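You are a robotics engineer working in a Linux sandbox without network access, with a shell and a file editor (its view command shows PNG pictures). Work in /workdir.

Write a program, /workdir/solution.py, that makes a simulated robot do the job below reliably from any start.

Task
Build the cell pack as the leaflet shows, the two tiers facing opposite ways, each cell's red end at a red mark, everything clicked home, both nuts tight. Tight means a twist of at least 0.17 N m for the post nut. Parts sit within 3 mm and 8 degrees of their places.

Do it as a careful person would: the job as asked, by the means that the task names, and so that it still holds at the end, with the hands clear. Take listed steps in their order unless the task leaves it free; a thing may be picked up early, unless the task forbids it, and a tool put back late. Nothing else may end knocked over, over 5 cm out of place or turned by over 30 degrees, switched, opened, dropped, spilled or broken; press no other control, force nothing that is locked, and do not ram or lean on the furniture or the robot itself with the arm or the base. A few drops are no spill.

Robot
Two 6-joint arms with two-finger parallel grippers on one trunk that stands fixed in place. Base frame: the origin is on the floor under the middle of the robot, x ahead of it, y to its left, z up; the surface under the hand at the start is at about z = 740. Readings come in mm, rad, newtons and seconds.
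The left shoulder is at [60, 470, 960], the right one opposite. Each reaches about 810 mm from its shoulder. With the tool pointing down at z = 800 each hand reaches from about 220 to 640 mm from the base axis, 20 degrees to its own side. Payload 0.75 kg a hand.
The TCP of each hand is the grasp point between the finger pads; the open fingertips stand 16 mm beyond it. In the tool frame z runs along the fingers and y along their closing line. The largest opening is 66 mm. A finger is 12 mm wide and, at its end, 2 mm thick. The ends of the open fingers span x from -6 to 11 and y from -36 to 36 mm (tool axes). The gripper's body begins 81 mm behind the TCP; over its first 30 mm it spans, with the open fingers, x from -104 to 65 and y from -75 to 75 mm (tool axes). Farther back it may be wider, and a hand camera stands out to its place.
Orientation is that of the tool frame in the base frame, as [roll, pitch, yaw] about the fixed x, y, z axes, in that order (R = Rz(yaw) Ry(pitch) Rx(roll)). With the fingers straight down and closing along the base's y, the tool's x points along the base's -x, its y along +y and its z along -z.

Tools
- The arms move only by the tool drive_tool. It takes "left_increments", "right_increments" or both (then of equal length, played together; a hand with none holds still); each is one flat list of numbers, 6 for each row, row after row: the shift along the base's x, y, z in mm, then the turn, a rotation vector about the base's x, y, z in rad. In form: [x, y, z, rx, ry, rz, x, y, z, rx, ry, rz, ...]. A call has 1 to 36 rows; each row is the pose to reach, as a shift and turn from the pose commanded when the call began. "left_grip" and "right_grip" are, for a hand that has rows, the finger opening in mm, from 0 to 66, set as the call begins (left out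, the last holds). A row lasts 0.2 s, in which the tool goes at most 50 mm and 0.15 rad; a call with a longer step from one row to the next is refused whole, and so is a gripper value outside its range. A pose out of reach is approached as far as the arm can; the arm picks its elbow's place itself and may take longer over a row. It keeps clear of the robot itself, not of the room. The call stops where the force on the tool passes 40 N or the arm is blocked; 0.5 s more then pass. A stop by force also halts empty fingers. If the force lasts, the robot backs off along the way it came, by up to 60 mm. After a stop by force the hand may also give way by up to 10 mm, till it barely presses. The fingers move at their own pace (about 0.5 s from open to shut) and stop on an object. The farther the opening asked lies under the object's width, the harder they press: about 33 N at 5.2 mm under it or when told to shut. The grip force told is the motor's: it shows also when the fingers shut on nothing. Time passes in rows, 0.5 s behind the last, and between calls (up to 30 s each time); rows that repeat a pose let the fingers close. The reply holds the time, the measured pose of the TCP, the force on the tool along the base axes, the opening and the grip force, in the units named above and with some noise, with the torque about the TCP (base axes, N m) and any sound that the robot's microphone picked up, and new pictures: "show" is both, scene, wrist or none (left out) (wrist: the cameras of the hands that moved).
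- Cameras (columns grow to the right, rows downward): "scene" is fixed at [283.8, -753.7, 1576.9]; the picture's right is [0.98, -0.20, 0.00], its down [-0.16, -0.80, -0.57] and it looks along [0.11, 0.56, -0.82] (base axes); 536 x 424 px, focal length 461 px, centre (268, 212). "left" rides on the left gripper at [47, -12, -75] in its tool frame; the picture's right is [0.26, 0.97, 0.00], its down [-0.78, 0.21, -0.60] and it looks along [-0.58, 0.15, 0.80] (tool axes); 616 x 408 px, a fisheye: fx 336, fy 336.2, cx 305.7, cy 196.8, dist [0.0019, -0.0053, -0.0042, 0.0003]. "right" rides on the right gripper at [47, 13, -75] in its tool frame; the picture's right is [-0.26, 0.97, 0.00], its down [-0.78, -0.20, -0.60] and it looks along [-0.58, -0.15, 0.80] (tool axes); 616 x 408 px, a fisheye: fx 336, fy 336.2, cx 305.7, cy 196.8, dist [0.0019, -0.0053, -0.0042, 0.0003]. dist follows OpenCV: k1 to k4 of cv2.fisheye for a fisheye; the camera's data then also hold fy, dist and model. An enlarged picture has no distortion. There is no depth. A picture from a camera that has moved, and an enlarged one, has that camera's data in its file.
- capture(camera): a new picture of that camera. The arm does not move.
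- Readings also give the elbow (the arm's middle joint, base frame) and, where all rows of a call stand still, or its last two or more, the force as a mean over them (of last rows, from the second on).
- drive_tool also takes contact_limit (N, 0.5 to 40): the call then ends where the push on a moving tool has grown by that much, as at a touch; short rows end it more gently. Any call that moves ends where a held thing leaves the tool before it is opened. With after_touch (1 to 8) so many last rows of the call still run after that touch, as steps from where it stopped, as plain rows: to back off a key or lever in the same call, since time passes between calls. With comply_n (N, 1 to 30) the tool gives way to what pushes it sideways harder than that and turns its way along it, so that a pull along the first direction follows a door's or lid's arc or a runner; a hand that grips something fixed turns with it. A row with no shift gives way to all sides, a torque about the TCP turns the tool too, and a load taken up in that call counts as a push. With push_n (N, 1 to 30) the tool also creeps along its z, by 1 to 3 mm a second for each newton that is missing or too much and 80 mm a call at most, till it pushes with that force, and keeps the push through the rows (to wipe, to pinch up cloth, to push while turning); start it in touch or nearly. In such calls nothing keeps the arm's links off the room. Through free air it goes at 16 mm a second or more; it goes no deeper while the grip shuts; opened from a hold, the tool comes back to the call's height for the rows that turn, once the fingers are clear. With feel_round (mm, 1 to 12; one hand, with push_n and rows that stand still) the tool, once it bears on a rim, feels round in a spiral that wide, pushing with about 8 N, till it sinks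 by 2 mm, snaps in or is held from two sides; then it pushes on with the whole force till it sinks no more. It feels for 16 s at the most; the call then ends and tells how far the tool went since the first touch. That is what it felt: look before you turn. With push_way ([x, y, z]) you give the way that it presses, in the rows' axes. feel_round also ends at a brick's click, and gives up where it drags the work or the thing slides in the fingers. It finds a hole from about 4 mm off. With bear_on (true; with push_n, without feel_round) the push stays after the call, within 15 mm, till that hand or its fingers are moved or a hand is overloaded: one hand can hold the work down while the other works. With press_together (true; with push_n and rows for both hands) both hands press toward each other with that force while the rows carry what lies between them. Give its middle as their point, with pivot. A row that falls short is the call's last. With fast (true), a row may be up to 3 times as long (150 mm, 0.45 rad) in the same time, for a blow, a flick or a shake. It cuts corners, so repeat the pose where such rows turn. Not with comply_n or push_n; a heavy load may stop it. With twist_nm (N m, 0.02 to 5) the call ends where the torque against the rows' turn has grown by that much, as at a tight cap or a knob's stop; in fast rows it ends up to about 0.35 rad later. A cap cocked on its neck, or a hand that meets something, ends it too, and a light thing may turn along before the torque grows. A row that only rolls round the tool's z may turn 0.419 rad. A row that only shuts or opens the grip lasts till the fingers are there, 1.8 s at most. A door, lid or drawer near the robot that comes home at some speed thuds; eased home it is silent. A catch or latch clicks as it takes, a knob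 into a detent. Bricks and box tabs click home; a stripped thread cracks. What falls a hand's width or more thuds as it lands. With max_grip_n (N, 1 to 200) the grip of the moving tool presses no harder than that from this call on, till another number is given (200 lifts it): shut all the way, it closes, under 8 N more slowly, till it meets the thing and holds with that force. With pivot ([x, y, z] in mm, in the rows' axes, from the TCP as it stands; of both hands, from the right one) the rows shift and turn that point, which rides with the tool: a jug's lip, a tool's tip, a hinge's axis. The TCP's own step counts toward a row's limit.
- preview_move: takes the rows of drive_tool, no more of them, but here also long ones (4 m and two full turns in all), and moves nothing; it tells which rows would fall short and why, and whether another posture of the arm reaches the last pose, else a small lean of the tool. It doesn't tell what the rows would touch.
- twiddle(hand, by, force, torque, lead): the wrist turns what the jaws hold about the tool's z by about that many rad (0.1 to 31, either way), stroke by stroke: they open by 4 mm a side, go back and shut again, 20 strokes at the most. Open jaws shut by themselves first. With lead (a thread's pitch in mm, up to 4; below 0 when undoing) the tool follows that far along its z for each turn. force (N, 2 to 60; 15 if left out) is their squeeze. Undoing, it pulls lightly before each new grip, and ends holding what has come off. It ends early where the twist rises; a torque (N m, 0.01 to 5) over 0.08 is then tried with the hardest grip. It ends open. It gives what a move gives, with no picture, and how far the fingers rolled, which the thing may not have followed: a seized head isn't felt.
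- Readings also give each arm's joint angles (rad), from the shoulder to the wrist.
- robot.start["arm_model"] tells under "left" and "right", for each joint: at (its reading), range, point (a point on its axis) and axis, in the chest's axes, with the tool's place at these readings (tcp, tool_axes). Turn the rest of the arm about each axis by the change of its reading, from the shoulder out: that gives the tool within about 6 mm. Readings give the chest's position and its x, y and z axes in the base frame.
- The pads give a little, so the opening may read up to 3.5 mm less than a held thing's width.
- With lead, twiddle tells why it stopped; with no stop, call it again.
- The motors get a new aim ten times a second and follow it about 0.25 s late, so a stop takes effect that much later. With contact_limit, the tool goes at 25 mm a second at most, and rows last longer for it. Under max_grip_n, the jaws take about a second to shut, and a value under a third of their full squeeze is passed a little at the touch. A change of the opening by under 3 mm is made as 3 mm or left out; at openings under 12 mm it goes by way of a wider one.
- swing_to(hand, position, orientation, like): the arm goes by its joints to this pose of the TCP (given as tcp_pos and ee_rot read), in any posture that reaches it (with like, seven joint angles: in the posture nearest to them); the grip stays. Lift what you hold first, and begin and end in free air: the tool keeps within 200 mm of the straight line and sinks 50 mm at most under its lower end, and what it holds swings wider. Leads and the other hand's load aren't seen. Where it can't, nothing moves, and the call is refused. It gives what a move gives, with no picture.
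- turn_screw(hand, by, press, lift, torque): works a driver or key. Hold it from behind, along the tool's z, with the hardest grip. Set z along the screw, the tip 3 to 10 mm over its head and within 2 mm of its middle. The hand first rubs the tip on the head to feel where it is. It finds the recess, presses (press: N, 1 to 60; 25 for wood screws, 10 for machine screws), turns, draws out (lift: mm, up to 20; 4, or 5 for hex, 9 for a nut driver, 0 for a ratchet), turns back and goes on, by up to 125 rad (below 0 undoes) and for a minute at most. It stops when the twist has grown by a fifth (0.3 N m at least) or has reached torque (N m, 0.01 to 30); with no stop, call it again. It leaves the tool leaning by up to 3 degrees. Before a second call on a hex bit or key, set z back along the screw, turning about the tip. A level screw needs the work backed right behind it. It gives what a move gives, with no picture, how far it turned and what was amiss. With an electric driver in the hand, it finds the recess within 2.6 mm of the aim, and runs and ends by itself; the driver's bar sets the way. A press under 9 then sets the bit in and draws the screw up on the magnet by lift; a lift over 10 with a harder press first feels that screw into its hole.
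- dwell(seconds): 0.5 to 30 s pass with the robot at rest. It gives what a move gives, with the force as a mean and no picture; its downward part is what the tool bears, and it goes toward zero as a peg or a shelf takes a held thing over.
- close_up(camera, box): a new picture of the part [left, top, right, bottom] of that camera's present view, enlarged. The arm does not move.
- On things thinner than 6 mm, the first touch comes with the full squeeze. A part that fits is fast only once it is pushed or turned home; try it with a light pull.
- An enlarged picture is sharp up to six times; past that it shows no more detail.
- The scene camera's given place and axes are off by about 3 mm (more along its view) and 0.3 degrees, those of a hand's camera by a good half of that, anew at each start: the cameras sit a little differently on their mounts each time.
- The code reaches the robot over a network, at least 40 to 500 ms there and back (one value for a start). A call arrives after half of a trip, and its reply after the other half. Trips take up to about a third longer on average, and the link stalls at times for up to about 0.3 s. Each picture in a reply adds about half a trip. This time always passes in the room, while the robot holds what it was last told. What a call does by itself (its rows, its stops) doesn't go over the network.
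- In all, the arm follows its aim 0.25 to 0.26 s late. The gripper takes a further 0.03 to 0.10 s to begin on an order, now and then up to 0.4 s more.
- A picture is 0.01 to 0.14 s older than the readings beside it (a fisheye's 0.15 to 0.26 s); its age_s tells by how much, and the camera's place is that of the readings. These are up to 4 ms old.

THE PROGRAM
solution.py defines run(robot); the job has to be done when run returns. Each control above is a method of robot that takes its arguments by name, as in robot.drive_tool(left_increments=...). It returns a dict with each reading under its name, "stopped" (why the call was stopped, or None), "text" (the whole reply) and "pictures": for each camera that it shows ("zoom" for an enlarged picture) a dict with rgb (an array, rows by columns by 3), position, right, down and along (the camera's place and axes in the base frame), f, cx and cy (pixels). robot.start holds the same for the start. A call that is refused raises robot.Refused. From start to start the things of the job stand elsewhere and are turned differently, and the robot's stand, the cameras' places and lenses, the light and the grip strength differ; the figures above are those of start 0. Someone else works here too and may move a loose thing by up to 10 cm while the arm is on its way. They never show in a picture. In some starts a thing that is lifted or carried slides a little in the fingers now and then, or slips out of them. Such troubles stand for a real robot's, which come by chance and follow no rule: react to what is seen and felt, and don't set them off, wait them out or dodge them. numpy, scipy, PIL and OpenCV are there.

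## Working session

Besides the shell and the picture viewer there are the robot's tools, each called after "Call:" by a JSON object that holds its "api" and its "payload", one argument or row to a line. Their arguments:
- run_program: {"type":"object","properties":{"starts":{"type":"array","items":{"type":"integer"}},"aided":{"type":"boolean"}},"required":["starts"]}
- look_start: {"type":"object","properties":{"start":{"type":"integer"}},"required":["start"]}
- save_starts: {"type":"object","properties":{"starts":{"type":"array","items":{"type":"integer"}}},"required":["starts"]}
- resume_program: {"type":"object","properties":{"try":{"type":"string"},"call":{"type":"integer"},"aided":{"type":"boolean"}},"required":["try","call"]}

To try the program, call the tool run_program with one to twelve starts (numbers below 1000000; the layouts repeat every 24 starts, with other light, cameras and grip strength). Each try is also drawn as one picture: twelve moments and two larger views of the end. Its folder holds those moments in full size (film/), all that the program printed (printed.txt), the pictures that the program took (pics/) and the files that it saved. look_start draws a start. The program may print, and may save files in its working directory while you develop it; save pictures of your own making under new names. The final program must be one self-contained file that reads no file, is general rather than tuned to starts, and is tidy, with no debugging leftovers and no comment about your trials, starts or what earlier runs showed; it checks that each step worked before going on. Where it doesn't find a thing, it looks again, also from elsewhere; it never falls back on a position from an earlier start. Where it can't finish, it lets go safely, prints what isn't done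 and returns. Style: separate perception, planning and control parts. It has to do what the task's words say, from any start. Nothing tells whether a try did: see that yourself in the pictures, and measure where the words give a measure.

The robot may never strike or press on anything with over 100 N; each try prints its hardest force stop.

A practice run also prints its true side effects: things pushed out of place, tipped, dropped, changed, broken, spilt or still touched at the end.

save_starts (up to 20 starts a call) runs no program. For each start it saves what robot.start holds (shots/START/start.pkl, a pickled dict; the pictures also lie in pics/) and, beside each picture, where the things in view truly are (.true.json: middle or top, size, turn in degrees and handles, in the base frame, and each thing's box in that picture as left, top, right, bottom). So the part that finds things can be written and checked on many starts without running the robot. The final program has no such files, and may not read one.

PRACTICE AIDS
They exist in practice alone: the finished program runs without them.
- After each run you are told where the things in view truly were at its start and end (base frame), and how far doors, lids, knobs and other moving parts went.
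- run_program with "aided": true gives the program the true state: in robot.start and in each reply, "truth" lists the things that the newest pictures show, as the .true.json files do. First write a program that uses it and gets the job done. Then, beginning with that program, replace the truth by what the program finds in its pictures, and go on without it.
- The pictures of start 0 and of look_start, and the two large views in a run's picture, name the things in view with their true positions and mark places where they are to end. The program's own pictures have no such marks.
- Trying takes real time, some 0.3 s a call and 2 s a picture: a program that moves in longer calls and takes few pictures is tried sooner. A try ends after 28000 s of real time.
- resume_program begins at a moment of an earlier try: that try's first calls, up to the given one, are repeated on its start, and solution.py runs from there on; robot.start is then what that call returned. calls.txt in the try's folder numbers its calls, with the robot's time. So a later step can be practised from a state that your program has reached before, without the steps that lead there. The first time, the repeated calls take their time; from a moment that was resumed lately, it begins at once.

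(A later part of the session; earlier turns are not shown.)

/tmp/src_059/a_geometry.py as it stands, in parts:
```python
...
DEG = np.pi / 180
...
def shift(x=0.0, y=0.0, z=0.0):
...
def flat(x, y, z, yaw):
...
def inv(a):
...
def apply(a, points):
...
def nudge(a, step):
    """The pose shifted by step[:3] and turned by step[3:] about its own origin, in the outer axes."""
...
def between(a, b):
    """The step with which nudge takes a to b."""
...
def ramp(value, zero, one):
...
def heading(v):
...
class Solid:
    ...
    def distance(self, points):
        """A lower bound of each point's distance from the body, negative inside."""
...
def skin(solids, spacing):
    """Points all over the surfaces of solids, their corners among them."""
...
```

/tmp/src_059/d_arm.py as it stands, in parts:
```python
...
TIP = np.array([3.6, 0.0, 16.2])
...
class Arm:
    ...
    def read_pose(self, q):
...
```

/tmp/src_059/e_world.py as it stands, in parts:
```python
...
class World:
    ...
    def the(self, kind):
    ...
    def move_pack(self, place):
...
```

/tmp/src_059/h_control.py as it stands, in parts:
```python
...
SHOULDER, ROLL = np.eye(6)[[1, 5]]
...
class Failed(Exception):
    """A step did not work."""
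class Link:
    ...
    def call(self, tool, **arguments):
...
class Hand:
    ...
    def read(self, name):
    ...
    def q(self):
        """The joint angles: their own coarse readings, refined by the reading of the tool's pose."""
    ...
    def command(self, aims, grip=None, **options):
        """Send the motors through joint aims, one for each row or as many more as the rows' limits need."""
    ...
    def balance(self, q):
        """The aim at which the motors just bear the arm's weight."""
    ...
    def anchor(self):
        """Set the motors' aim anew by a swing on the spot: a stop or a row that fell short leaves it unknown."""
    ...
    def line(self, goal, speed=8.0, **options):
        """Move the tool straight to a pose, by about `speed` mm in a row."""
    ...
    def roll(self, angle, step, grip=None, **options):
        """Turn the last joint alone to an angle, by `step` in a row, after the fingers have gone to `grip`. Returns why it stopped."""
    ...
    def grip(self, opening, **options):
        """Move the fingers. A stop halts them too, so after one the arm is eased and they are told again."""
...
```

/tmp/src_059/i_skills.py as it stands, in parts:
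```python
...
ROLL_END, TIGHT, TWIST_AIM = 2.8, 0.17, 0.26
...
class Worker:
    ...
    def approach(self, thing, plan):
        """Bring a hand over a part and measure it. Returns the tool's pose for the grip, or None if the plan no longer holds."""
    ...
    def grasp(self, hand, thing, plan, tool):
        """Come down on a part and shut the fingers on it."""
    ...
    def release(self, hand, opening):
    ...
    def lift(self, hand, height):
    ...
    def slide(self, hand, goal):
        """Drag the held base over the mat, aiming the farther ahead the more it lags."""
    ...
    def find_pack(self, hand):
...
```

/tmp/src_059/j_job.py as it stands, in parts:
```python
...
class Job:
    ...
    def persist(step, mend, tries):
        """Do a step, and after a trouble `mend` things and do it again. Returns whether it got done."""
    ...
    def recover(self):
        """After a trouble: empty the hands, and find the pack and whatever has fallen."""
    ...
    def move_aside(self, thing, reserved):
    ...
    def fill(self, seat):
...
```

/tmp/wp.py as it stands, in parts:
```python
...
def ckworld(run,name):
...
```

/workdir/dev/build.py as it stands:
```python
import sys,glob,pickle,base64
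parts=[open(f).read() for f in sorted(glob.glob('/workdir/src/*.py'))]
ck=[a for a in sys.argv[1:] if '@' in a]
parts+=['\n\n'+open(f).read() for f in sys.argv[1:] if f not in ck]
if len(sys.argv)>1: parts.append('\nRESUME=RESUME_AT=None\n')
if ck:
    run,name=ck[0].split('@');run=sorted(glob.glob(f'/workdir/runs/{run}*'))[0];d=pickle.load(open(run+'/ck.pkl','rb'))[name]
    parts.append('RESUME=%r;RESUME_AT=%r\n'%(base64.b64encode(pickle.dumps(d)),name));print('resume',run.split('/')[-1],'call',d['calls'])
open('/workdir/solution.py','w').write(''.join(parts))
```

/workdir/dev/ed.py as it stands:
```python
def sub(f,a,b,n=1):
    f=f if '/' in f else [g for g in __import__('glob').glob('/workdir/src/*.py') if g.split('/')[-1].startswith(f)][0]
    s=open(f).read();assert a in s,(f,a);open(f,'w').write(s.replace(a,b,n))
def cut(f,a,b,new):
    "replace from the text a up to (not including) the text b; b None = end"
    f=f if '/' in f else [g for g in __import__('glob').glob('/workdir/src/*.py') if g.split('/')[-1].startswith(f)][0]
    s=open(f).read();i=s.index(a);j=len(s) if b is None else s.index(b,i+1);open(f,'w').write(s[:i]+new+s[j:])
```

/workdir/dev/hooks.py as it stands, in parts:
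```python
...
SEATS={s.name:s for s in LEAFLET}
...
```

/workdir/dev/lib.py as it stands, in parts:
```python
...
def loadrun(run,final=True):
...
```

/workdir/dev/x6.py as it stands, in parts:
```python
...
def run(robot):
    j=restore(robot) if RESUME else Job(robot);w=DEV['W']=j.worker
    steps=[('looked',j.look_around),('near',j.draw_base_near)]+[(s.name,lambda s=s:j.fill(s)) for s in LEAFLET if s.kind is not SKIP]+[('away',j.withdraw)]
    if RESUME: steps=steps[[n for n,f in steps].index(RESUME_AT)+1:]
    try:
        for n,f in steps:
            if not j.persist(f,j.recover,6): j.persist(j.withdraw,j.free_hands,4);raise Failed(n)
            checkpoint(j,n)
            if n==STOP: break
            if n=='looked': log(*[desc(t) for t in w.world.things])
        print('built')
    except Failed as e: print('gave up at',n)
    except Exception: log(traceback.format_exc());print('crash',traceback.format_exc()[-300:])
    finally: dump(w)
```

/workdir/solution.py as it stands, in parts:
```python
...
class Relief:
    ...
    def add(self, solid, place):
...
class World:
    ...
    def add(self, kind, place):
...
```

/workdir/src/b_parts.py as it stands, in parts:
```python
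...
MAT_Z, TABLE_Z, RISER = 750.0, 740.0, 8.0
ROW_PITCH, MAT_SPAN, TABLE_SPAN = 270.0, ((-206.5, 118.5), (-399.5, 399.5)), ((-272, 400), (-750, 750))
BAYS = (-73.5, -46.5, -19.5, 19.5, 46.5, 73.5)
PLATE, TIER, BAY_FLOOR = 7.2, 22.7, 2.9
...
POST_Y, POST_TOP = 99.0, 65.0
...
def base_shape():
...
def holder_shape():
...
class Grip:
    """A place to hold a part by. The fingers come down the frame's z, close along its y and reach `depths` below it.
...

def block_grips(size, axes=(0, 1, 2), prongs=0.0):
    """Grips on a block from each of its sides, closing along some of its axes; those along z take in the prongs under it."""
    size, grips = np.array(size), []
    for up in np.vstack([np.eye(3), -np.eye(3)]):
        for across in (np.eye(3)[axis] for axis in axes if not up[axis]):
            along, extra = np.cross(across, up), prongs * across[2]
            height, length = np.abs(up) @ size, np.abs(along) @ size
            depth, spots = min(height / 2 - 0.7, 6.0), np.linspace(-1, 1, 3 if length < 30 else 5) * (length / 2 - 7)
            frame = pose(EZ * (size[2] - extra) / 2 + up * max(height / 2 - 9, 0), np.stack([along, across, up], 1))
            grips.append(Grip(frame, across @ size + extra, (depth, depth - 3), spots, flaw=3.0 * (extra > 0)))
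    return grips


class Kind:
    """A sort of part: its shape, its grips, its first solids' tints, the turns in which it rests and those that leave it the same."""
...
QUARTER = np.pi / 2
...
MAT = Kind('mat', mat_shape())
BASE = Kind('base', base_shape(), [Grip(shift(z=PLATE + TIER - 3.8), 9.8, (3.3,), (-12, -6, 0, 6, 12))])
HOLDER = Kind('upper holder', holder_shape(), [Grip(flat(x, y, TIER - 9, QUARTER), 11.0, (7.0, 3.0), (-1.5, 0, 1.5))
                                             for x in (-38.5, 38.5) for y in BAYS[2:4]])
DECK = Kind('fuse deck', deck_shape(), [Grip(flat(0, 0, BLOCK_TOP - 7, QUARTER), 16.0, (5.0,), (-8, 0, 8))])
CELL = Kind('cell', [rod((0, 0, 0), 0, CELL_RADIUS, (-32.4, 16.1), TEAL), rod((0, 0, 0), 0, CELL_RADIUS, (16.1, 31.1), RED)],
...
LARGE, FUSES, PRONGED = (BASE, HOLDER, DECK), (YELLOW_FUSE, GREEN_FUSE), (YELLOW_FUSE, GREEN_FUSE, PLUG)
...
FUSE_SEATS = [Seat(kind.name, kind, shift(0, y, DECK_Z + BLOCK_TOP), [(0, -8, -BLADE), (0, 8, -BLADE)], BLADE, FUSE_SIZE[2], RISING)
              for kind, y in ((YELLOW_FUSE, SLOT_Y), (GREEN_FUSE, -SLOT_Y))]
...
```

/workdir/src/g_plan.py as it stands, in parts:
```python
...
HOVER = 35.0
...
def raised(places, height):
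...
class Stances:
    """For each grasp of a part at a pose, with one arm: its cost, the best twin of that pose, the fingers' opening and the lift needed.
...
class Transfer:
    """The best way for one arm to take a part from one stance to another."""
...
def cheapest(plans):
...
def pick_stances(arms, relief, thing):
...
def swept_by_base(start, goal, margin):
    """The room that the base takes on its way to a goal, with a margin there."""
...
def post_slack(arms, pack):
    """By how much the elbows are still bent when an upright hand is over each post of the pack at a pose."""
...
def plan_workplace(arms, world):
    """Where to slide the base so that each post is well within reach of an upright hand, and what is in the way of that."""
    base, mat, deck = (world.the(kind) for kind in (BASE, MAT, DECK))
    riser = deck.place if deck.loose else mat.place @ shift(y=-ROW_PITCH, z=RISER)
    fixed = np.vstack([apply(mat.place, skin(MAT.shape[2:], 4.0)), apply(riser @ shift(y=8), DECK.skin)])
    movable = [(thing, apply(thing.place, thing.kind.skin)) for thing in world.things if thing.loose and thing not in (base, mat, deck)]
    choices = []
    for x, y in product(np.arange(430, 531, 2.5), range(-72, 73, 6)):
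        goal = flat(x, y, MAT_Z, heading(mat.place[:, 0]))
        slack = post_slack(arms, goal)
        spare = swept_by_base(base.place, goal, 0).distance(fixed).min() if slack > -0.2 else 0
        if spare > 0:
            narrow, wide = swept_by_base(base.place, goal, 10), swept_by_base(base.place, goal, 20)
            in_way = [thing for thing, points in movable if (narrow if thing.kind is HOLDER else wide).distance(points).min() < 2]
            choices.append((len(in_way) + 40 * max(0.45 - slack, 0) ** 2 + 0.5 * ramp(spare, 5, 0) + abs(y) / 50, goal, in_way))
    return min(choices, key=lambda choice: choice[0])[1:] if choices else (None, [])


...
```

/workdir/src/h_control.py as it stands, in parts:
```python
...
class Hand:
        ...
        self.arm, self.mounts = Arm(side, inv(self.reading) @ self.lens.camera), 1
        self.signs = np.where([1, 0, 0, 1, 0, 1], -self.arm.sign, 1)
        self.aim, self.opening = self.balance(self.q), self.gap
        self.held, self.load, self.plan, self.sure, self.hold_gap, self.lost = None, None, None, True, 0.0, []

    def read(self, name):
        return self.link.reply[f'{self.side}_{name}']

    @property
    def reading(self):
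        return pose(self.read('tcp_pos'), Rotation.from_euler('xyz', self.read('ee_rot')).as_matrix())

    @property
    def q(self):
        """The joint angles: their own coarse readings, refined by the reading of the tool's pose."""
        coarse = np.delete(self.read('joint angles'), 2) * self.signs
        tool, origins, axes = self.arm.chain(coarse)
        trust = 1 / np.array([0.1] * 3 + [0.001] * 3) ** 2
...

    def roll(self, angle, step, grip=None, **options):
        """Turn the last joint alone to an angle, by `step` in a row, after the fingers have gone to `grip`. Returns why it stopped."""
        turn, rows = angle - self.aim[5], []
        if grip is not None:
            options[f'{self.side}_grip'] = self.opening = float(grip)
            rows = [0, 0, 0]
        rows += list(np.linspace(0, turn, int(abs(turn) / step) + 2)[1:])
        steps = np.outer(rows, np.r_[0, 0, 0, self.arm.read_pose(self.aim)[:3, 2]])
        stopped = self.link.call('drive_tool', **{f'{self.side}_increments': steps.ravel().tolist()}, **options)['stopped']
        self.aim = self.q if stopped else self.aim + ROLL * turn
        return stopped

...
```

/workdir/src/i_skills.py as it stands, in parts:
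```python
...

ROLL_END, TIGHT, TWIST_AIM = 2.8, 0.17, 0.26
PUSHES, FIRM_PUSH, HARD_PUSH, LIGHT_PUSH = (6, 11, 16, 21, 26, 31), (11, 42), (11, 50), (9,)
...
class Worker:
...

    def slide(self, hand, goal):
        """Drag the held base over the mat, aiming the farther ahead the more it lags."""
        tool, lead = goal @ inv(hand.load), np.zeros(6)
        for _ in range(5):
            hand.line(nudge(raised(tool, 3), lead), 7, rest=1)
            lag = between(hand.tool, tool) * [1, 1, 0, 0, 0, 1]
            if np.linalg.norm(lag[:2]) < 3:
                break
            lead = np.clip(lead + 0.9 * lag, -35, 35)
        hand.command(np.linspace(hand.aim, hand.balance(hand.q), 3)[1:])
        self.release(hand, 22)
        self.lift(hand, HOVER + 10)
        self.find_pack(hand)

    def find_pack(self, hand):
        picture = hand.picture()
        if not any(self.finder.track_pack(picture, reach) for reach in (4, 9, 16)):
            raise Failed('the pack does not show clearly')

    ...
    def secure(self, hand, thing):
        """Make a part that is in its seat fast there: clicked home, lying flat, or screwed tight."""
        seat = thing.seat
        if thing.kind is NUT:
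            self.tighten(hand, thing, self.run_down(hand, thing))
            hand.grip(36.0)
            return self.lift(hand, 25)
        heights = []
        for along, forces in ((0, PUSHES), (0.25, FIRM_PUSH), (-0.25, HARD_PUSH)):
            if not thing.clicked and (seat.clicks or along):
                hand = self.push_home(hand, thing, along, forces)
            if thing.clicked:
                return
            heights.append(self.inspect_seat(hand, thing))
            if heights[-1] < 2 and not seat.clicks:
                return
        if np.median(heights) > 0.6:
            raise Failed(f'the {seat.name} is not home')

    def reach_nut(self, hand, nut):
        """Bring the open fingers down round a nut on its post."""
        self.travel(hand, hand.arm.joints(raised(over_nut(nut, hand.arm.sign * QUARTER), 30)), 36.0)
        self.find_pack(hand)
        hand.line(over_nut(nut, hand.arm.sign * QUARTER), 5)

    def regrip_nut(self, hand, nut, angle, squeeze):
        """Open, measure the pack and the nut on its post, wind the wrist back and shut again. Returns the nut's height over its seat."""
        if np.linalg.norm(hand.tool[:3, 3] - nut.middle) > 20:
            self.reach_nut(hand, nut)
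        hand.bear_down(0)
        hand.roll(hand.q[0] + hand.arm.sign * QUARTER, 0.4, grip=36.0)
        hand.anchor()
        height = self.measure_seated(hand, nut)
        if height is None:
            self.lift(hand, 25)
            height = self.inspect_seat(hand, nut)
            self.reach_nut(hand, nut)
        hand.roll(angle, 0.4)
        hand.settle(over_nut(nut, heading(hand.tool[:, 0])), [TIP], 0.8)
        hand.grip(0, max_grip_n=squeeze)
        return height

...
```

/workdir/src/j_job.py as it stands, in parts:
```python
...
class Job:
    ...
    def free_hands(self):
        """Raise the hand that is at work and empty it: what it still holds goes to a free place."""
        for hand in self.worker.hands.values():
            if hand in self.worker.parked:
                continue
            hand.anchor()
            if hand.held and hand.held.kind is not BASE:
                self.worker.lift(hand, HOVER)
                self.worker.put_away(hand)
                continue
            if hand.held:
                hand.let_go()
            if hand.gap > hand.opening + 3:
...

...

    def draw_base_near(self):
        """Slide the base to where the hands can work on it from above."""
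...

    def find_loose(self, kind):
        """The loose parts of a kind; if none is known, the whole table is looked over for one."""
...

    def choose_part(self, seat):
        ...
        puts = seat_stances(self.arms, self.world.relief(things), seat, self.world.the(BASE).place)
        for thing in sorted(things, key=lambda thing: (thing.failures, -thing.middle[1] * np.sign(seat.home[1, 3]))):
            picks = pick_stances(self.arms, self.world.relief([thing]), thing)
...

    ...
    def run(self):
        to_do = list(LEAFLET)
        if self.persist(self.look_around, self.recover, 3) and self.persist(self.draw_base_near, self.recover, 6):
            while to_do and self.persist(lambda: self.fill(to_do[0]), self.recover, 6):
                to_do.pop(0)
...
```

```bash
cd /workdir; cat > /tmp/e.py <<'E'
exec(open('/workdir/dev/ed.py').read())
cut('b',"BASE = Kind('base'","DECK = Kind(",'''BASE = Kind('base', base_shape(), [rib_grip(PLATE)])
HOLDER = Kind('upper holder', holder_shape(), [rib_grip(0, 10.0)]
              + [Grip(flat(x, y, TIER - 9, QUARTER), 11.0, (7.0, 3.0), (-1.5, 0, 1.5)) for x in (-38.5, 38.5) for y in BAYS[2:4]])
''')
sub('b','''def block_grips(''','''def rib_grip(z, flaw=0.0):
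    """The grip on the middle rib of a tier of bays."""
    return Grip(shift(z=z + TIER - 3.8), 9.8, (3.3,), (-12, -6, 0, 6, 12), flaw=flaw)


def block_grips(''')
cut('j','    def draw_base_near','    def find_loose','''    def drag_pack(self, goal):
        """Take the pack by its uppermost large part and slide it towards a goal, unless a close look shows something in the way."""
        pack = self.world.pack()
        handle, relief = [thing for thing in pack if thing.kind in LARGE][-1], self.world.relief(pack)
        target = goal @ handle.seat.home if handle.seat else goal
        plan = cheapest(Transfer(pick, Stances(pick.arm, relief, handle.kind, target, Stances.PUTTING, 1.0))
                        for pick in pick_stances(self.arms, self.world.relief([handle]), handle))
        if plan is None:
            raise Failed(f'no hand can get at the {handle.kind.name}')
        hand, tool = self.worker.hands[plan.arm.side], self.worker.approach(handle, plan)
        if tool is not None and not plan_workplace(self.arms, self.world)[1]:
            self.worker.grasp(hand, handle, plan, tool)
            self.worker.slide(hand)

    def draw_pack_near(self):
        """Slide the base, with all that is in it, to where the hands can work on it from above."""
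        base = self.world.the(BASE)
        for _ in range(10):
            goal, in_way = plan_workplace(self.arms, self.world)
            if goal is None:
                raise Failed('there is no room to work on the base')
            if in_way:
                self.move_aside(min(in_way, key=lambda thing: thing.kind is HOLDER), [([swept_by_base(base.place, goal, 20)], np.eye(4))])
            elif np.linalg.norm(between(base.place, goal) * [1, 1, 0, 0, 0, POST_Y]) < 10:
                return
            else:
                self.drag_pack(goal)
        raise Failed('the base does not get to its workplace')

    def restore(self):
        """Recover from a trouble, and draw the pack back if it has got out of reach before its nuts are tight."""
        self.recover()
        if post_slack(self.arms, self.world.the(BASE).place) < 0.05 and not any(map(self.world.seated_in, FUSE_SEATS)):
            self.persist(self.draw_pack_near, self.recover, 2)

''')
sub('j',"self.persist(self.draw_base_near, self.recover, 6)","self.persist(self.draw_pack_near, self.recover, 6)")
sub('j',"self.fill(to_do[0]), self.recover, 6)","self.fill(to_do[0]), self.restore, 6)")
sub('j',"if hand.held and hand.held.kind is not BASE:","if hand.held and hand.held not in self.world.pack():")
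cut('i','    def slide(','    def find_pack','''    def slide(self, hand):
        """Drag the pack over the mat by the held part of it, aiming the farther ahead the more it lags."""
        handle, tool, lead = hand.held, hand.plan.goal @ inv(hand.load), np.zeros(6)
        for _ in range(5):
            hand.line(nudge(raised(tool, 3), lead), 7, rest=1)
            lag = between(hand.tool, tool) * [1, 1, 0, 0, 0, 1]
            if np.linalg.norm(lag[:2]) < 3:
                break
            lead = np.clip(lead + 0.9 * lag, -35, 35)
        hand.command(np.linspace(hand.aim, hand.balance(hand.q), 3)[1:])
        self.release(hand, hand.plan.opening)
        self.world.move_pack(handle.place @ inv(handle.seat.home) if handle.seat else handle.place)
        self.lift(hand, HOVER + 10)
        self.find_pack(hand)

''')
sub('i','''        hand.roll(hand.q[0] + hand.arm.sign * QUARTER, 0.4, grip=36.0)
        hand.anchor()
''','''        hand.grip(NUT_GAP)
        hand.anchor()
        hand.roll(hand.q[0] + hand.arm.sign * QUARTER, 0.4)
''')
sub('i',"hand.grip(36.0)","hand.grip(NUT_GAP)")
sub('i',"30)), 36.0)","30)), NUT_GAP)")
sub('i',"ROLL_END, TIGHT, TWIST_AIM = 2.8, 0.17, 0.26","ROLL_END, TIGHT, TWIST_AIM, NUT_GAP = 2.8, 0.17, 0.26, 38.0")
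cut('h','    def roll(','    @property\n    def twist','''    def roll(self, angle, step, **options):
        """Turn the last joint alone to an angle, by `step` in a row. Returns why it stopped."""
        turn = angle - self.aim[5]
        steps = np.outer(np.linspace(0, turn, int(abs(turn) / step) + 2)[1:], np.r_[0, 0, 0, self.arm.read_pose(self.aim)[:3, 2]])
        stopped = self.link.call('drive_tool', **{f'{self.side}_increments': steps.ravel().tolist()}, **options)['stopped']
        self.aim = self.q if stopped else self.aim + ROLL * turn
        return stopped

''')
sub('/workdir/dev/x6.py',"j.draw_base_near","j.draw_pack_near")
sub('/workdir/dev/x6.py',"j.persist(f,j.recover,6)","j.persist(f,j.restore if n in SEATS else j.recover,6)")
E
python3 /tmp/e.py; grep -n "draw_base_near" -r src dev | head; grep -n "def scan" -A48 src/f_find.py; cat dev/mock.py | head -40
```

```text
dev/x7.py:4:        j.persist(j.look_around);j.persist(j.draw_base_near);checkpoint(j,'near')
214:    def scan(self, picture):
215-        """Refit the coloured loose parts that a picture shows, add those that are new and forget those that are gone."""
216-        world, free, doubtful = self.world, np.ones((picture.height, picture.width, 4), bool), []
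217-        for thing in world.pack() + [thing for thing in world.things if thing not in world.pack()]:
218-            fit = self.recheck(picture, thing) if thing.kind.tints and thing.loose else None
219-            if fit is not None and fit.share < 0.5:
220-                doubtful.append(thing)
221-                world.things.remove(thing)
222-            elif thing.kind not in (MAT, COVER):
223-                self.account_for(picture, free, thing, thing.place if fit is None else fit.place)
224-                if fit is not None and fit.share * fit.count > 0.7 * thing.evidence:
225-                    thing.place, thing.evidence = fit.place, fit.share * fit.count
226-        for kind, fit in self.discover(picture, free):
227-            if not self.crowded(kind, fit.place):
228-                same = [old for old in doubtful if old.kind is kind and np.linalg.norm(old.place[:3, 3] - fit.place[:3, 3]) < 30]
229-                thing = doubtful.pop(doubtful.index(same[0])) if same else Thing(kind, fit.place)
230-                thing.place, thing.evidence = fit.place, fit.share * fit.count
231-                world.things.append(thing)
232-        for thing in doubtful:
233-            if not self.crowded(thing.kind, thing.place) and self.tinted_share(picture, thing.kind, thing.place, self.neighbours(thing.middle))[0] > 0.3:
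234-                world.things.append(thing)
235-
236-    def track_pack(self, picture, reach=4.0):
237-        """Measure where the pack stands. Returns whether it was found."""
238-        pack = self.world.pack()
239-        shape, others, place = self.world.pack_shape(), self.world.bodies(without=pack), pack[0].place
240-        fit = Fit(flat(*place[:2, 3], MAT_Z, heading(place[:, 0])))
241-        for limit, spread in ((reach, [5, 5, 1, 0.005, 0.005, 0.03]), (1.5, [2, 2, 2, 0.01, 0.01, 0.02])):
242-            fit = fit_shape([picture], shape, fit.place, spread, others, limit)
243-        if fit.share > 0.5 and fit.count > 40:
244-            self.world.move_pack(fit.place)
245-            return True
246-        return False
247-
248-    def fit_held(self, picture, thing, pressed):
249-        """Fit the part that is between the fingers: it can only have slid and turned in their plane, and risen only if `pressed`.
250-
251-        The clear cover has so many edges that it seems to fit wherever it is tried, so it is tried only where it was.
252-        """
253-        def fitted(slid, turned, reaches=(4, 1.5)):
254-            about = shift(*apply(picture.tool, TIP))
255-            fit = Fit(shift(z=-slid) @ about @ spin(axes[:, 1] * turned) @ inv(about) @ thing.place)
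256-            for reach in reaches:
257-                fit = fit_shape([picture], kind.shape, fit.place, [2, 1, 1, 0.03, 0.1, 0.03], others, reach, 5, axes)
258-            return fit
259-
260-        def merit(fit):
261-            moved_by = between(thing.place, fit.place)
262-            far = np.linalg.norm(moved_by[:3]) + 20 * np.linalg.norm(moved_by[3:])
# kinematic stand-in for the robot, only to catch python errors
import sys,pickle,numpy as np,runpy
from scipy.spatial.transform import Rotation as Rot
class Mock:
    class Refused(Exception): pass
    def __init__(s,n=0):
        s.start=pickle.load(open(f'/workdir/shots/{n}/start.pkl','rb'));s.r=dict(s.start);s.r['stopped']=None;s.r['text']='';s.n=0;s.M={}
        for h in('left','right'):
            p=s.start['pictures'][h];R,t=s.T(h);s.M[h]=(R.T@np.array([p['right'],p['down'],p['along']]).T,R.T@(p['position']-t))
    def T(s,h): return Rot.from_euler('xyz',s.r[h+'_ee_rot']).as_matrix(),np.array(s.r[h+'_tcp_pos'])
    def joints(s,h):
        a=s.G['Arm'](h,np.eye(4));R,t=s.T(h);s.r[h+'_joint angles']=np.insert(a.read_joints(s.G['pose'](t,R))*np.where([1,0,0,1,0,1],-a.sign,1),2,0).tolist()
    def pic(s,h):
        p=dict(s.start['pictures'][h])
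        if h=='scene': return p
        R,t=s.T(h);A=R@s.M[h][0];p.update(position=t+R@s.M[h][1],right=A[:,0],down=A[:,1],along=A[:,2]);return p
    def drive_tool(s,**k):
        s.n+=1;s.r['pictures']={}
        for h in('left','right'):
            if h+'_increments' in k:
                r=np.reshape(k[h+'_increments'],(-1,6));d=np.diff(np.vstack([np.zeros(6),r]),axis=0);assert len(r)<=36 and np.isfinite(r).all()
                assert np.linalg.norm(d[:,:3],axis=1).max()<=50
                Q=Rot.from_rotvec(np.vstack([np.zeros(3),r[:,3:]]));assert (Q[1:]*Q[:-1].inv()).magnitude().max()<=.15
                R,t=s.T(h);s.r[h+'_tcp_pos']=list(t+r[-1,:3]);s.r[h+'_ee_rot']=list((Rot.from_rotvec(r[-1,3:])*Rot.from_matrix(R)).as_euler('xyz'));s.r['t']+=.5+.2*len(r)
                s.joints(h)
                if h+'_grip' in k: s.r[h+'_finger_gap']=k[h+'_grip']
                s.r['pictures'][h]=s.pic(h)
        return dict(s.r)
    def close_up(s,camera,box): return {'pictures':{'zoom':s.pic(camera)},'text':'','stopped':None}
    def capture(s,camera): return {'pictures':{camera:s.pic(camera)},'text':'','stopped':None}
    def dwell(s,**k): return dict(s.r)
    twiddle=swing_to=dwell
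if __name__=='__main__':
    import os;os.makedirs('/tmp/mock',exist_ok=True);os.chdir('/tmp/mock');m=Mock();m.G={};exec(compile(open('/workdir/solution.py').read(),'/workdir/solution.py','exec'),m.G);m.G['run'](m);print('mock ok',m.n,m.r['t'])
```

```bash
cd /workdir; cat > /tmp/e.py <<'E'
exec(open('/workdir/dev/ed.py').read())
sub('j','''        for thing in sorted(things, key=lambda thing: (thing.failures,''','''        if not any(np.isfinite(put.costs).any() for put in puts):
            raise Failed(f'no hand can get at the place of the {seat.name}')
        for thing in sorted(things, key=lambda thing: (thing.failures,''')
E
python3 /tmp/e.py; cat > /tmp/t.py <<'E'
exec(open('/workdir/dev/wp.py').read().split("if __name__")[0])
for run,ck,mv in (('059_start136','left nut',np.eye(4)),('059_start134','upper cell 3',flat(60,20,0,0.2)),('059_start134','upper cell 4',flat(60,20,0,-0.2)),('059_start134','lower cell 4',flat(60,20,0,-0.2)),('059_start134','upper cell 6',flat(40,-30,0,-0.2))):
    w,arms=ckworld(run,ck);w.move_pack(w.the(BASE).place@mv);t=time.time()
    goal,way=plan_workplace(arms,w);pack=w.pack();handle=[t for t in pack if t.kind in LARGE][-1];relief=w.relief(pack)
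    target=goal@handle.seat.home if handle.seat else goal
    plan=cheapest(Transfer(p,Stances(p.arm,relief,handle.kind,target,Stances.PUTTING,1.0)) for p in pick_stances(arms,w.relief([handle]),handle))
    print(run,ck,'slack %.2f'%post_slack(arms,w.the(BASE).place),goal[:2,3],[t.kind.name for t in way],handle.kind.name,plan and (plan.arm.side,plan.cost,plan.width,plan.opening,apply(plan.grasp,TIP)),time.time()-t)
E
python3 /tmp/t.py; echo "STOP='yellow fuse'" > dev/stopy.py; python3 dev/build.py dev/hooks.py dev/x6.py dev/stopy.py 059_start136@'left nut'
```

```text
resume 059_start136 call 883Traceback (most recent call last):
  File "/tmp/t.py", line 5, in <module>
    target=goal@handle.seat.home if handle.seat else goal
           ~~~~^~~~~~~~~~~~~~~~~
ValueError: matmul: Input operand 0 does not have enough dimensions (has 0, gufunc core with signature (n?,k),(k,m?)->(n?,m?) requires 1)
```

```bash
cd /workdir; cat > /tmp/t2.py <<'E'
exec(open('/workdir/dev/wp.py').read().split("if __name__")[0])
w,arms=ckworld('059_start136','left nut');base,mat=w.the(BASE),w.the(MAT)
print(mat.place[:2,3],heading(mat.place[:,0])/DEG,base.place[:2,3],heading(base.place[:,0])/DEG)
riser=mat.place@shift(y=-ROW_PITCH,z=RISER);fixed=np.vstack([apply(mat.place,skin(MAT.shape[2:],4.0)),apply(riser@shift(y=8),DECK.skin)])
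for x,y in ((520,0),(522,6),(525,0),(520,12)):
    g=flat(x,y,MAT_Z,heading(mat.place[:,0]));d=swept_by_base(base.place,g,0).distance(fixed);print(x,y,post_slack(arms,g),d.min(),apply(inv(mat.place),fixed[d.argmin()]))
d=swept_by_base(base.place,base.place,0).distance(fixed);print(d.min(),apply(inv(mat.place),fixed[d.argmin()]))
w2,_=ckworld('059_start136','looked');print(apply(inv(mat.place),w2.the(DECK).place[:3,3]))
E
python3 /tmp/t2.py; ls runs/059_start136/film | head -20
```

```text
[ 585.8  -156.79] -0.10481749724736616 [558.99  36.2 ] 24.33692599563273
520 0 0.11305233564220246 -1.1434770197993203 [-121.3  262.4    3.7]
522 6 0.0028843071179286417 -1.029233688851491 [-121.3  262.4    3.7]
525 0 0.036664608655051445 -0.8658563177702945 [-121.3  262.4    3.7]
520 12 -0.06189015412700094 -1.1427744003654539 [-121.3  262.4    3.7]
-0.6786338928075537 [-121.3  278.6    3.7]
[  -0.33 -270.45    8.  ]
00_0s.png
01_73s.png
02_121s.png
03_273s.png
04_447s.png
05_764s.png
06_943s.png
07_1297s.png
08_1599s.png
09_2199s.png
10_2570s.png
11_3003s.png
```

```bash
cd /workdir; cat > /tmp/e.py <<'E'
exec(open('/workdir/dev/ed.py').read())
sub('g','''    movable = [(thing, apply(thing.place, thing.kind.skin))''','''    fixed = fixed[swept_by_base(base.place, base.place, 3).distance(fixed) > 0]
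    movable = [(thing, apply(thing.place, thing.kind.skin))''')
E
python3 /tmp/e.py; python3 /tmp/t.py;  python3 dev/build.py dev/hooks.py dev/x6.py dev/stopy.py 059_start136@'left nut'
```

```text
059_start136 left nut slack -0.25 [530.   0.] [] fuse deck ('left', np.float64(1.294179638673473), np.float64(16.0), np.float64(28.0), array([0.  , 0.  , 9.94])) 1.2114086151123047
059_start134 upper cell 3 slack -0.25 [492.5   6. ] [] upper holder ('left', np.float64(0.7423089809496494), np.float64(11.0), np.float64(23.0), array([ 38.5 , -19.5 ,   7.99])) 1.5948107242584229
059_start134 upper cell 4 slack -0.25 [480.   6.] [] upper holder ('left', np.float64(12.31101501137167), np.float64(9.8), np.float64(15.8), array([ 6. ,  0. , 18.1])) 1.472627878189087
059_start134 lower cell 4 slack -0.25 [492.5   6. ] [] base ('left', np.float64(2.6790138264948364), np.float64(9.8), np.float64(15.8), array([-12. ,   0. ,  25.3])) 1.8290057182312012
059_start134 upper cell 6 slack -0.25 [492.5   6. ] [] upper holder ('right', np.float64(0.3145294468920158), np.float64(11.0), np.float64(23.0), array([38.5 , 19.5 ,  8.61])) 1.7501134872436523
resume 059_start136 call 883
```

```bash
cd /workdir; cat > /tmp/e.py <<'E'
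exec(open('/workdir/dev/ed.py').read())
sub('j','''        for _ in range(10):
            goal, in_way = plan_workplace(self.arms, self.world)
            if goal is None:
                raise Failed('there is no room to work on the base')
''','''        for attempt in range(10):
            goal, in_way = plan_workplace(self.arms, self.world)
            if goal is None:
                raise Failed('there is no room to work on the base')
            tolerance = 10 if self.within_reach() else 3 + attempt
''')
sub('j',"[1, 1, 0, 0, 0, POST_Y]) < 10:","[1, 1, 0, 0, 0, POST_Y]) < tolerance:")
sub('j',"if post_slack(self.arms, self.world.the(BASE).place) < 0.05 and not any","if not self.within_reach() and not any")
sub('j','''    def drag_pack(''','''    def within_reach(self):
        return post_slack(self.arms, self.world.the(BASE).place) > 0.05

    def drag_pack(''')
E
python3 /tmp/e.py; python3 dev/build.py; python3 dev/mock.py | tail -3; python3 dev/build.py dev/hooks.py dev/x6.py dev/stopy.py 059_start136@'left nut'
```

```text
Trouble: the fuse deck is not to be seen.
Not done: lower cell 6, lower cell 5, lower cell 1, lower cell 2, lower cell 3, lower cell 4, upper holder, upper cell 6, upper cell 5, upper cell 1, upper cell 2, upper cell 3, upper cell 4, fuse deck, left nut, right nut, yellow fuse, green fuse, cover, plug
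mock ok 53 95.30000000000001
resume 059_start136 call 883
```

Call:
{"api": "resume_program", "payload": {
  "try": "059_start136",
  "call": 883
}}

```text
start 136: the program ran to its end; ended at 1750 s after 69 calls; force stops 0; side effects: none; picture: runs/060_start136/film.png
truly, at the start (base frame, mm): pack base middle [579.0, -161.0, 782.0], turned -91.0 degrees; upper cell holder middle [585.0, 109.0, 761.0], turned 89.0 degrees; fuse deck middle [579.0, -431.0, 767.0], turned -91.0 degrees; lithium cell middle [434.0, 16.0, 759.0], turned -91.0 degrees; lithium cell middle [434.0, 54.0, 759.0], turned -91.0 degrees; lithium cell middle [435.0, 92.0, 759.0], turned 89.0 degrees; lithium cell middle [358.0, 174.0, 749.0], turned -168.0 degrees; lithium cell middle [497.0, 234.0, 759.0], turned -43.0 degrees; lithium cell middle [366.0, 257.0, 749.0], turned 90.0 degrees; lithium cell middle [430.0, -334.0, 759.0], turned 89.0 degrees; lithium cell middle [429.0, -372.0, 759.0], turned -91.0 degrees; lithium cell middle [429.0, -410.0, 759.0], turned -91.0 degrees; lithium cell middle [428.0, -448.0, 759.0], turned -91.0 degrees; lithium cell middle [501.0, -513.0, 759.0], turned -165.0 degrees; lithium cell middle [335.0, -518.0, 749.0], turned -10.0 degrees; post nut middle [336.0, -211.0, 748.0], turned 45.0 degrees
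truly, at the end (base frame, mm): pack base middle [553.0, 30.0, 782.0], turned -67.0 degrees; upper cell holder middle [556.0, 32.0, 791.0], turned 113.0 degrees; fuse deck middle [557.0, 31.0, 812.0], turned -67.0 degrees; post nut middle [516.0, 122.0, 816.0], turned 129.0 degrees; post nut middle [332.0, -288.0, 748.0], turned 6.0 degrees; yellow blade fuse middle [507.0, -372.0, 754.0], turned -175.0 degrees; green blade fuse middle [416.0, 222.0, 758.0], turned 170.0 degrees; fuse hood middle [350.0, -37.0, 750.0], turned 89.0 degrees; arming link middle [448.0, -303.0, 755.0], turned -80.0 degrees
Trouble: no hand can get at the place of the right nut.
Trouble: there is no room to work on the base.
Trouble: there is no room to work on the base.
Trouble: no hand can get at the place of the right nut.
Trouble: there is no room to work on the base.
Trouble: there is no room to work on the base.
Trouble: no hand can get at the place of the right nut.
Trouble: there is no room to work on the base.
Trouble: there is no room to work on the base.
Trouble: no hand can get at the place of the right nut.
Trouble: there is no room to work on the base.
Trouble: there is no room to work on the base.
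Trouble: no hand can get at the place of the right nut.
Trouble: there is no room to work on the base.
Trouble: there is no room to work on the base.
Trouble: no hand can get at the place of the right nut.
gave up at right nut
```

```bash
cd /workdir; cat > /tmp/e.py <<'E'
exec(open('/workdir/dev/ed.py').read())
sub('g','''    fixed = fixed[swept_by_base(base.place, base.place, 3).distance(fixed) > 0]
''','')
sub('g',"if slack > -0.2 else 0\n        if spare > 0:","if slack > -0.2 else -np.inf\n        if spare > -6:")
sub('g',"""            choices.append((len(in_way) + 40 * max(0.45 - slack, 0) ** 2 + 0.5 * ramp(spare, 5, 0) + abs(y) / 50, goal, in_way))""",
"""            cramped = 0.5 * ramp(spare, 5, 0) if spare > 0 else 20 - 3 * spare
            choices.append((len(in_way) + 40 * max(0.45 - slack, 0) ** 2 + cramped + abs(y) / 50, goal, in_way))""")
E
python3 /tmp/e.py; python3 /tmp/t.py; cat > /tmp/t3.py <<'E'
exec(open('/workdir/dev/lib.py').read())
A,pics,w=loadrun('060');arms=list(A.values())
print(w.the(BASE).place[:2,3],heading(w.the(BASE).place[:,0])/DEG)
goal,way=plan_workplace(arms,w);print(goal[:2,3],post_slack(arms,goal),[t.kind.name for t in way])
E
python3 /tmp/t3.py; python3 dev/build.py dev/hooks.py dev/x6.py dev/stopy.py 059_start136@'left nut'
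```

```text
059_start136 left nut slack -0.25 [520.   0.] [] fuse deck ('left', np.float64(1.0730564298833258), np.float64(16.0), np.float64(28.0), array([0. , 8. , 9.4])) 1.7797229290008545
059_start134 upper cell 3 slack -0.25 [492.5   6. ] [] upper holder ('left', np.float64(0.7423089809496494), np.float64(11.0), np.float64(23.0), array([ 38.5 , -19.5 ,   7.99])) 2.4151179790496826
059_start134 upper cell 4 slack -0.25 [480.   6.] [] upper holder ('left', np.float64(12.31101501137167), np.float64(9.8), np.float64(15.8), array([ 6. ,  0. , 18.1])) 2.3505001068115234
059_start134 lower cell 4 slack -0.25 [492.5   6. ] [] base ('left', np.float64(2.6790138264948364), np.float64(9.8), np.float64(15.8), array([-12. ,   0. ,  25.3])) 2.523029327392578
[557.82  35.18] 24.204964956313653
[520.   0.] 0.11305233564220246 []
resume 059_start136 call 883
Traceback (most recent call last):
  File "/tmp/t.py", line 5, in <module>
    target=goal@handle.seat.home if handle.seat else goal
           ~~~~^~~~~~~~~~~~~~~~~
ValueError: matmul: Input operand 0 does not have enough dimensions (has 0, gufunc core with signature (n?,k),(k,m?)->(n?,m?) requires 1)
```

Call:
{"api": "resume_program", "payload": {
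  "try": "059_start136",
  "call": 883
}}

```text
start 136: the program ran to its end; ended at 1962 s after 193 calls; force stops 0; side effects: none; picture: runs/061_start136/film.png
truly, at the start (base frame, mm): pack base middle [579.0, -161.0, 782.0], turned -91.0 degrees; upper cell holder middle [585.0, 109.0, 761.0], turned 89.0 degrees; fuse deck middle [579.0, -431.0, 767.0], turned -91.0 degrees; lithium cell middle [434.0, 16.0, 759.0], turned -91.0 degrees; lithium cell middle [434.0, 54.0, 759.0], turned -91.0 degrees; lithium cell middle [435.0, 92.0, 759.0], turned 89.0 degrees; lithium cell middle [358.0, 174.0, 749.0], turned -168.0 degrees; lithium cell middle [497.0, 234.0, 759.0], turned -43.0 degrees; lithium cell middle [366.0, 257.0, 749.0], turned 90.0 degrees; lithium cell middle [430.0, -334.0, 759.0], turned 89.0 degrees; lithium cell middle [429.0, -372.0, 759.0], turned -91.0 degrees; lithium cell middle [429.0, -410.0, 759.0], turned -91.0 degrees; lithium cell middle [428.0, -448.0, 759.0], turned -91.0 degrees; lithium cell middle [501.0, -513.0, 759.0], turned -165.0 degrees; lithium cell middle [335.0, -518.0, 749.0], turned -10.0 degrees; post nut middle [336.0, -211.0, 748.0], turned 45.0 degrees
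truly, at the end (base frame, mm): pack base middle [513.0, -5.0, 782.0], turned -92.0 degrees; upper cell holder middle [517.0, -4.0, 791.0], turned 88.0 degrees; fuse deck middle [516.0, -6.0, 812.0], turned -93.0 degrees; post nut middle [520.0, 94.0, 816.0], turned 103.0 degrees; post nut middle [513.0, -104.0, 816.0], turned -90.0 degrees; yellow blade fuse middle [517.0, 13.0, 827.0], turned 87.0 degrees; green blade fuse middle [416.0, 222.0, 757.0], turned 170.0 degrees; fuse hood middle [350.0, -37.0, 750.0], turned 89.0 degrees; arming link middle [448.0, -303.0, 755.0], turned -80.0 degrees; cell pack board middle [536.0, -160.0, 751.0], turned -91.0 degrees; cell pack leaflet middle [833.0, -162.0, 873.0], turned -86.0 degrees
Trouble: no hand can get at the place of the right nut.
built
```

```bash
cd /workdir; cut -c1-170 runs/061_start136/log.txt | grep -v "sink\|align\|let go\|measure" | head -70; python3 dev/nw.py 061
```

```text
    0 c883 FAILED no hand can get at the place of the right nut
 1644 c889   pack True [-1.2  -1.12  0.96  0.11  0.41 -0.11] [557.78  35.09 751.36]
 1644 c889 approach l fuse(558 35 806 y24 e0) cost 1.07 tilts 30 30 w 16.00 28.00 to [520.    0.  802.6]
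 1653 c892   seen [ 1.37 -0.05 -1.34  0.04 -0.32 -0.3 ] ok
 1660 c895   grasp miss [ 0.05  0.17  0.33 -0.09 -0.02 -0.04] gap 15.20 33.00
 1670 c900   released fuse(519 0 805 y-2 e0) in pack [-49.42 -15.95  50.76   0.92  -0.93 -26.06] gap 28.10
 1674 c903   pack True [-0.14 -0.12  0.45 -1.    0.39  1.12] [519.78   1.12 750.12]
 1674 c903 approach r nut(337 -285 753 y0 e29) cost 1.40 tilts 2 0 w 22.50 34.50 to right nut
 1689 c909   seen [ 1.07 -1.35  2.04 -2.02 -2.77  2.68] ok
 1695 c912   grasp miss [-0.98 -0.15 -0.26  0.01 -0.02  0.04] gap 22.60 32.80
 1704 c918   unsteady 2
 1704 c919   held 0.76 163 [-0.58  0.23  0.29 -1.33 -1.02 -0.32]
 1706 c920   pack True [ 0.31  0.56  0.24 -0.06 -0.01  0.01] [520.09   1.69 750.36]
 1710 c923   held 0.81 168 [ 0.03  0.04 -0.07 -0.1  -0.02 -0.02]
 1712 c924   pack True [-0.31 -0.08  0.15  0.02  0.01  0.1 ] [519.78   1.6  750.51]
 1725 c935   held 0.83 166 [ 0.21  0.07  1.07 -0.09  0.2   0.07]
 1727 c936   pack True [-0.14 -0.95 -0.29  0.02  0.03 -0.48] [519.64   0.65 750.22]
 1727 c936   enter right nut [0. 0.] [5.98] aside 1.2 
 1733 c939   released nut(518 -98 826 y-46 e28) in pack [  0.81 -98.29  63.75   1.38   0.1  -44.75] gap 34.00
 1738 c944   pack True [ 0.32 -0.06  0.29 -0.01  0.07  0.02] [519.95   0.6  750.51]
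 1738 c945   seated nut 0.74 176 [ 0.31  0.2   5.88 -0.37  0.75  0.  ]
 1754 c955   pack True [ 0.02 -0.15 -0.04 -0.05  0.02  0.01] [519.97   0.44 750.47]
 1754 c956   seated nut 0.79 182 [ 0.22  0.21  5.09 -0.3   0.44 -0.02]
 1775 c966   pack True [-0.3  -0.47  0.05 -0.03 -0.03 -0.09] [519.67  -0.02 750.52]
 1775 c967   seated nut 0.72 170 [ 0.42  0.2   5.   -0.47  0.92  0.  ]
 1796 c977   pack True [ 0.21 -0.14  0.17  0.04  0.02 -0.14] [519.87  -0.16 750.69]
 1796 c978   seated nut 0.75 174 [ 0.35  0.15  3.52 -0.4   0.6  -0.01]
 1815 c988   pack True [-0.06 -0.12 -0.38 -0.   -0.03 -0.09] [519.82  -0.28 750.31]
 1815 c989   seated nut 0.72 169 [ 0.48  0.17  3.17 -0.46  1.08  0.  ]
 1840 c1002   pack True [ 0.03  0.47 -0.43  0.21 -0.04 -0.53] [519.84   0.19 749.88]
 1840 c1003   seated nut 0.73 169 [ 0.11 -0.27  2.13  0.39  0.18  0.02]
 1865 c1015   pack True [-0.06 -0.37 -0.19 -0.21  0.18  0.14] [519.78  -0.18 749.68]
 1865 c1016   seated nut 0.68 154 [-0.09 -0.37  0.79  0.89 -0.29  0.01]
 1882 c1026   pack True [-0.29  0.16  0.04  0.07  0.01  0.  ] [519.5   -0.02 749.73]
 1882 c1027   seated nut 0.73 165 [ 0.02 -0.26  1.13  0.53 -0.09 -0.01]
 1894 c1036   twist 0.29 idle 0.06
 1898 c1039 == checkpoint right nut
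 1898 c1039 approach r yell(512 -363 755 y-174 e63) cost 2.92 tilts 44 45 w 28.80 40.80 to yellow fuse
 1907 c1044   seen [ 0.02  0.22  0.17 -0.91  1.21 -0.11] ok
 1913 c1047   grasp miss [ 0.42  0.3  -0.28  0.09  0.07 -0.02] gap 27.80 33.20
 1930 c1054   held 1.00 112 [ 0.24 -0.07 -0.23  0.04 -0.06  0.03]
 1931 c1055   pack True [-0.5  -1.46  0.9  -0.09 -0.08 -0.54] [518.99  -1.48 750.63]
 1935 c1058   held 1.00 111 [ 0.03  0.05 -0.07 -0.14 -0.01 -0.04]
 1936 c1059   pack True [-0.01 -0.03  0.18 -0.01  0.05  0.08] [518.99  -1.51 750.81]
 1948 c1066   press 3 [-0.02  0.29 -1.25] from [-0.11  0.06  2.53] tilt45 [ 9. 18.  9.]
 1950 c1069   held 1.00 112 [-0.05 -0.02  0.02  0.07 -0.2   0.11]
 1950 c1069   enter yellow fuse [0. 0.] [5.09 5.07] aside 0.5 
 1956 c1072   text ['heard: snap']
 1958 c1073   press 16 [-0.12 -0.01 -0.09] from [0.17 0.5  5.08] tilt45 [ 3.  2. 18.]
 1959 c1074   released yell(520 17 833 y88 e53) in pack [-0.07 18.93 71.41  0.28  0.24  0.02] gap 40.70
 1962 c1076 == checkpoint yellow fuse
start136 1 *3 7 7 7 7 7 *2
```

```bash
cd /workdir; python3 dev/build.py; awk 'length>140{print FILENAME": "FNR": "length}' src/*.py; echo; awk 'length>120' solution.py | wc -l; python3 - <<'E'
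import ast,re,collections
s=open('/workdir/solution.py').read();t=ast.parse(s)
words=collections.Counter(re.findall(r'[A-Za-z_]\w*',re.sub(r'""".*?"""','',s,flags=re.S)))
names=set()
for n in ast.walk(t):
    if isinstance(n,(ast.FunctionDef,ast.ClassDef)): names.add(n.name)
    if isinstance(n,ast.Name) and isinstance(n.ctx,ast.Store): names.add(n.id)
    if isinstance(n,ast.Attribute) and isinstance(n.ctx,ast.Store): names.add(n.attr)
    if isinstance(n,ast.arg): names.add(n.arg)
    if isinstance(n,ast.alias): names.add(n.asname or n.name)
print([n for n in names if words[n]<2 and not n.startswith('__')])
for f in ast.walk(t):
    if isinstance(f,ast.FunctionDef):
        st={n.id for n in ast.walk(f) if isinstance(n,ast.Name) and isinstance(n.ctx,ast.Store)}|{a.arg for a in f.args.args}
        ld={n.id for n in ast.walk(f) if isinstance(n,ast.Name) and isinstance(n.ctx,ast.Load)}
        u=st-ld-{'_','self'}
        if u: print(f.name,u)
E
cat src/a_geometry.py | sed -n 1,40p
```

```text
src/b_parts.py: 62: 145
src/b_parts.py: 223: 153
src/f_find.py: 139: 141
src/f_find.py: 158: 146
src/f_find.py: 168: 149
src/f_find.py: 233: 153
src/f_find.py: 325: 142

171
['CELL_LENGTH']
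from functools import lru_cache
from itertools import product

import cv2
import numpy as np
from scipy.spatial import ConvexHull
from scipy.spatial.transform import Rotation

# =====================================================================================
# Geometry: a pose is a 4 x 4 matrix, lengths are in mm, angles in rad
# =====================================================================================

EX, EY, EZ = np.eye(3)
DEG = np.pi / 180


def unit(v):
    return v / np.maximum(np.linalg.norm(v, axis=-1, keepdims=True), 1e-12)


def wrap(angle, period=2 * np.pi):
    return (angle + period / 2) % period - period / 2


def rot(vector):
    return cv2.Rodrigues(np.asarray(vector, float).copy())[0]


def rotvec(matrix):
    return Rotation.from_matrix(matrix).as_rotvec()


def pose(place=(0, 0, 0), turn=None):
    out = np.eye(4)
    out[:3, 3] = place
    if turn is not None:
        out[:3, :3] = turn
    return out
```

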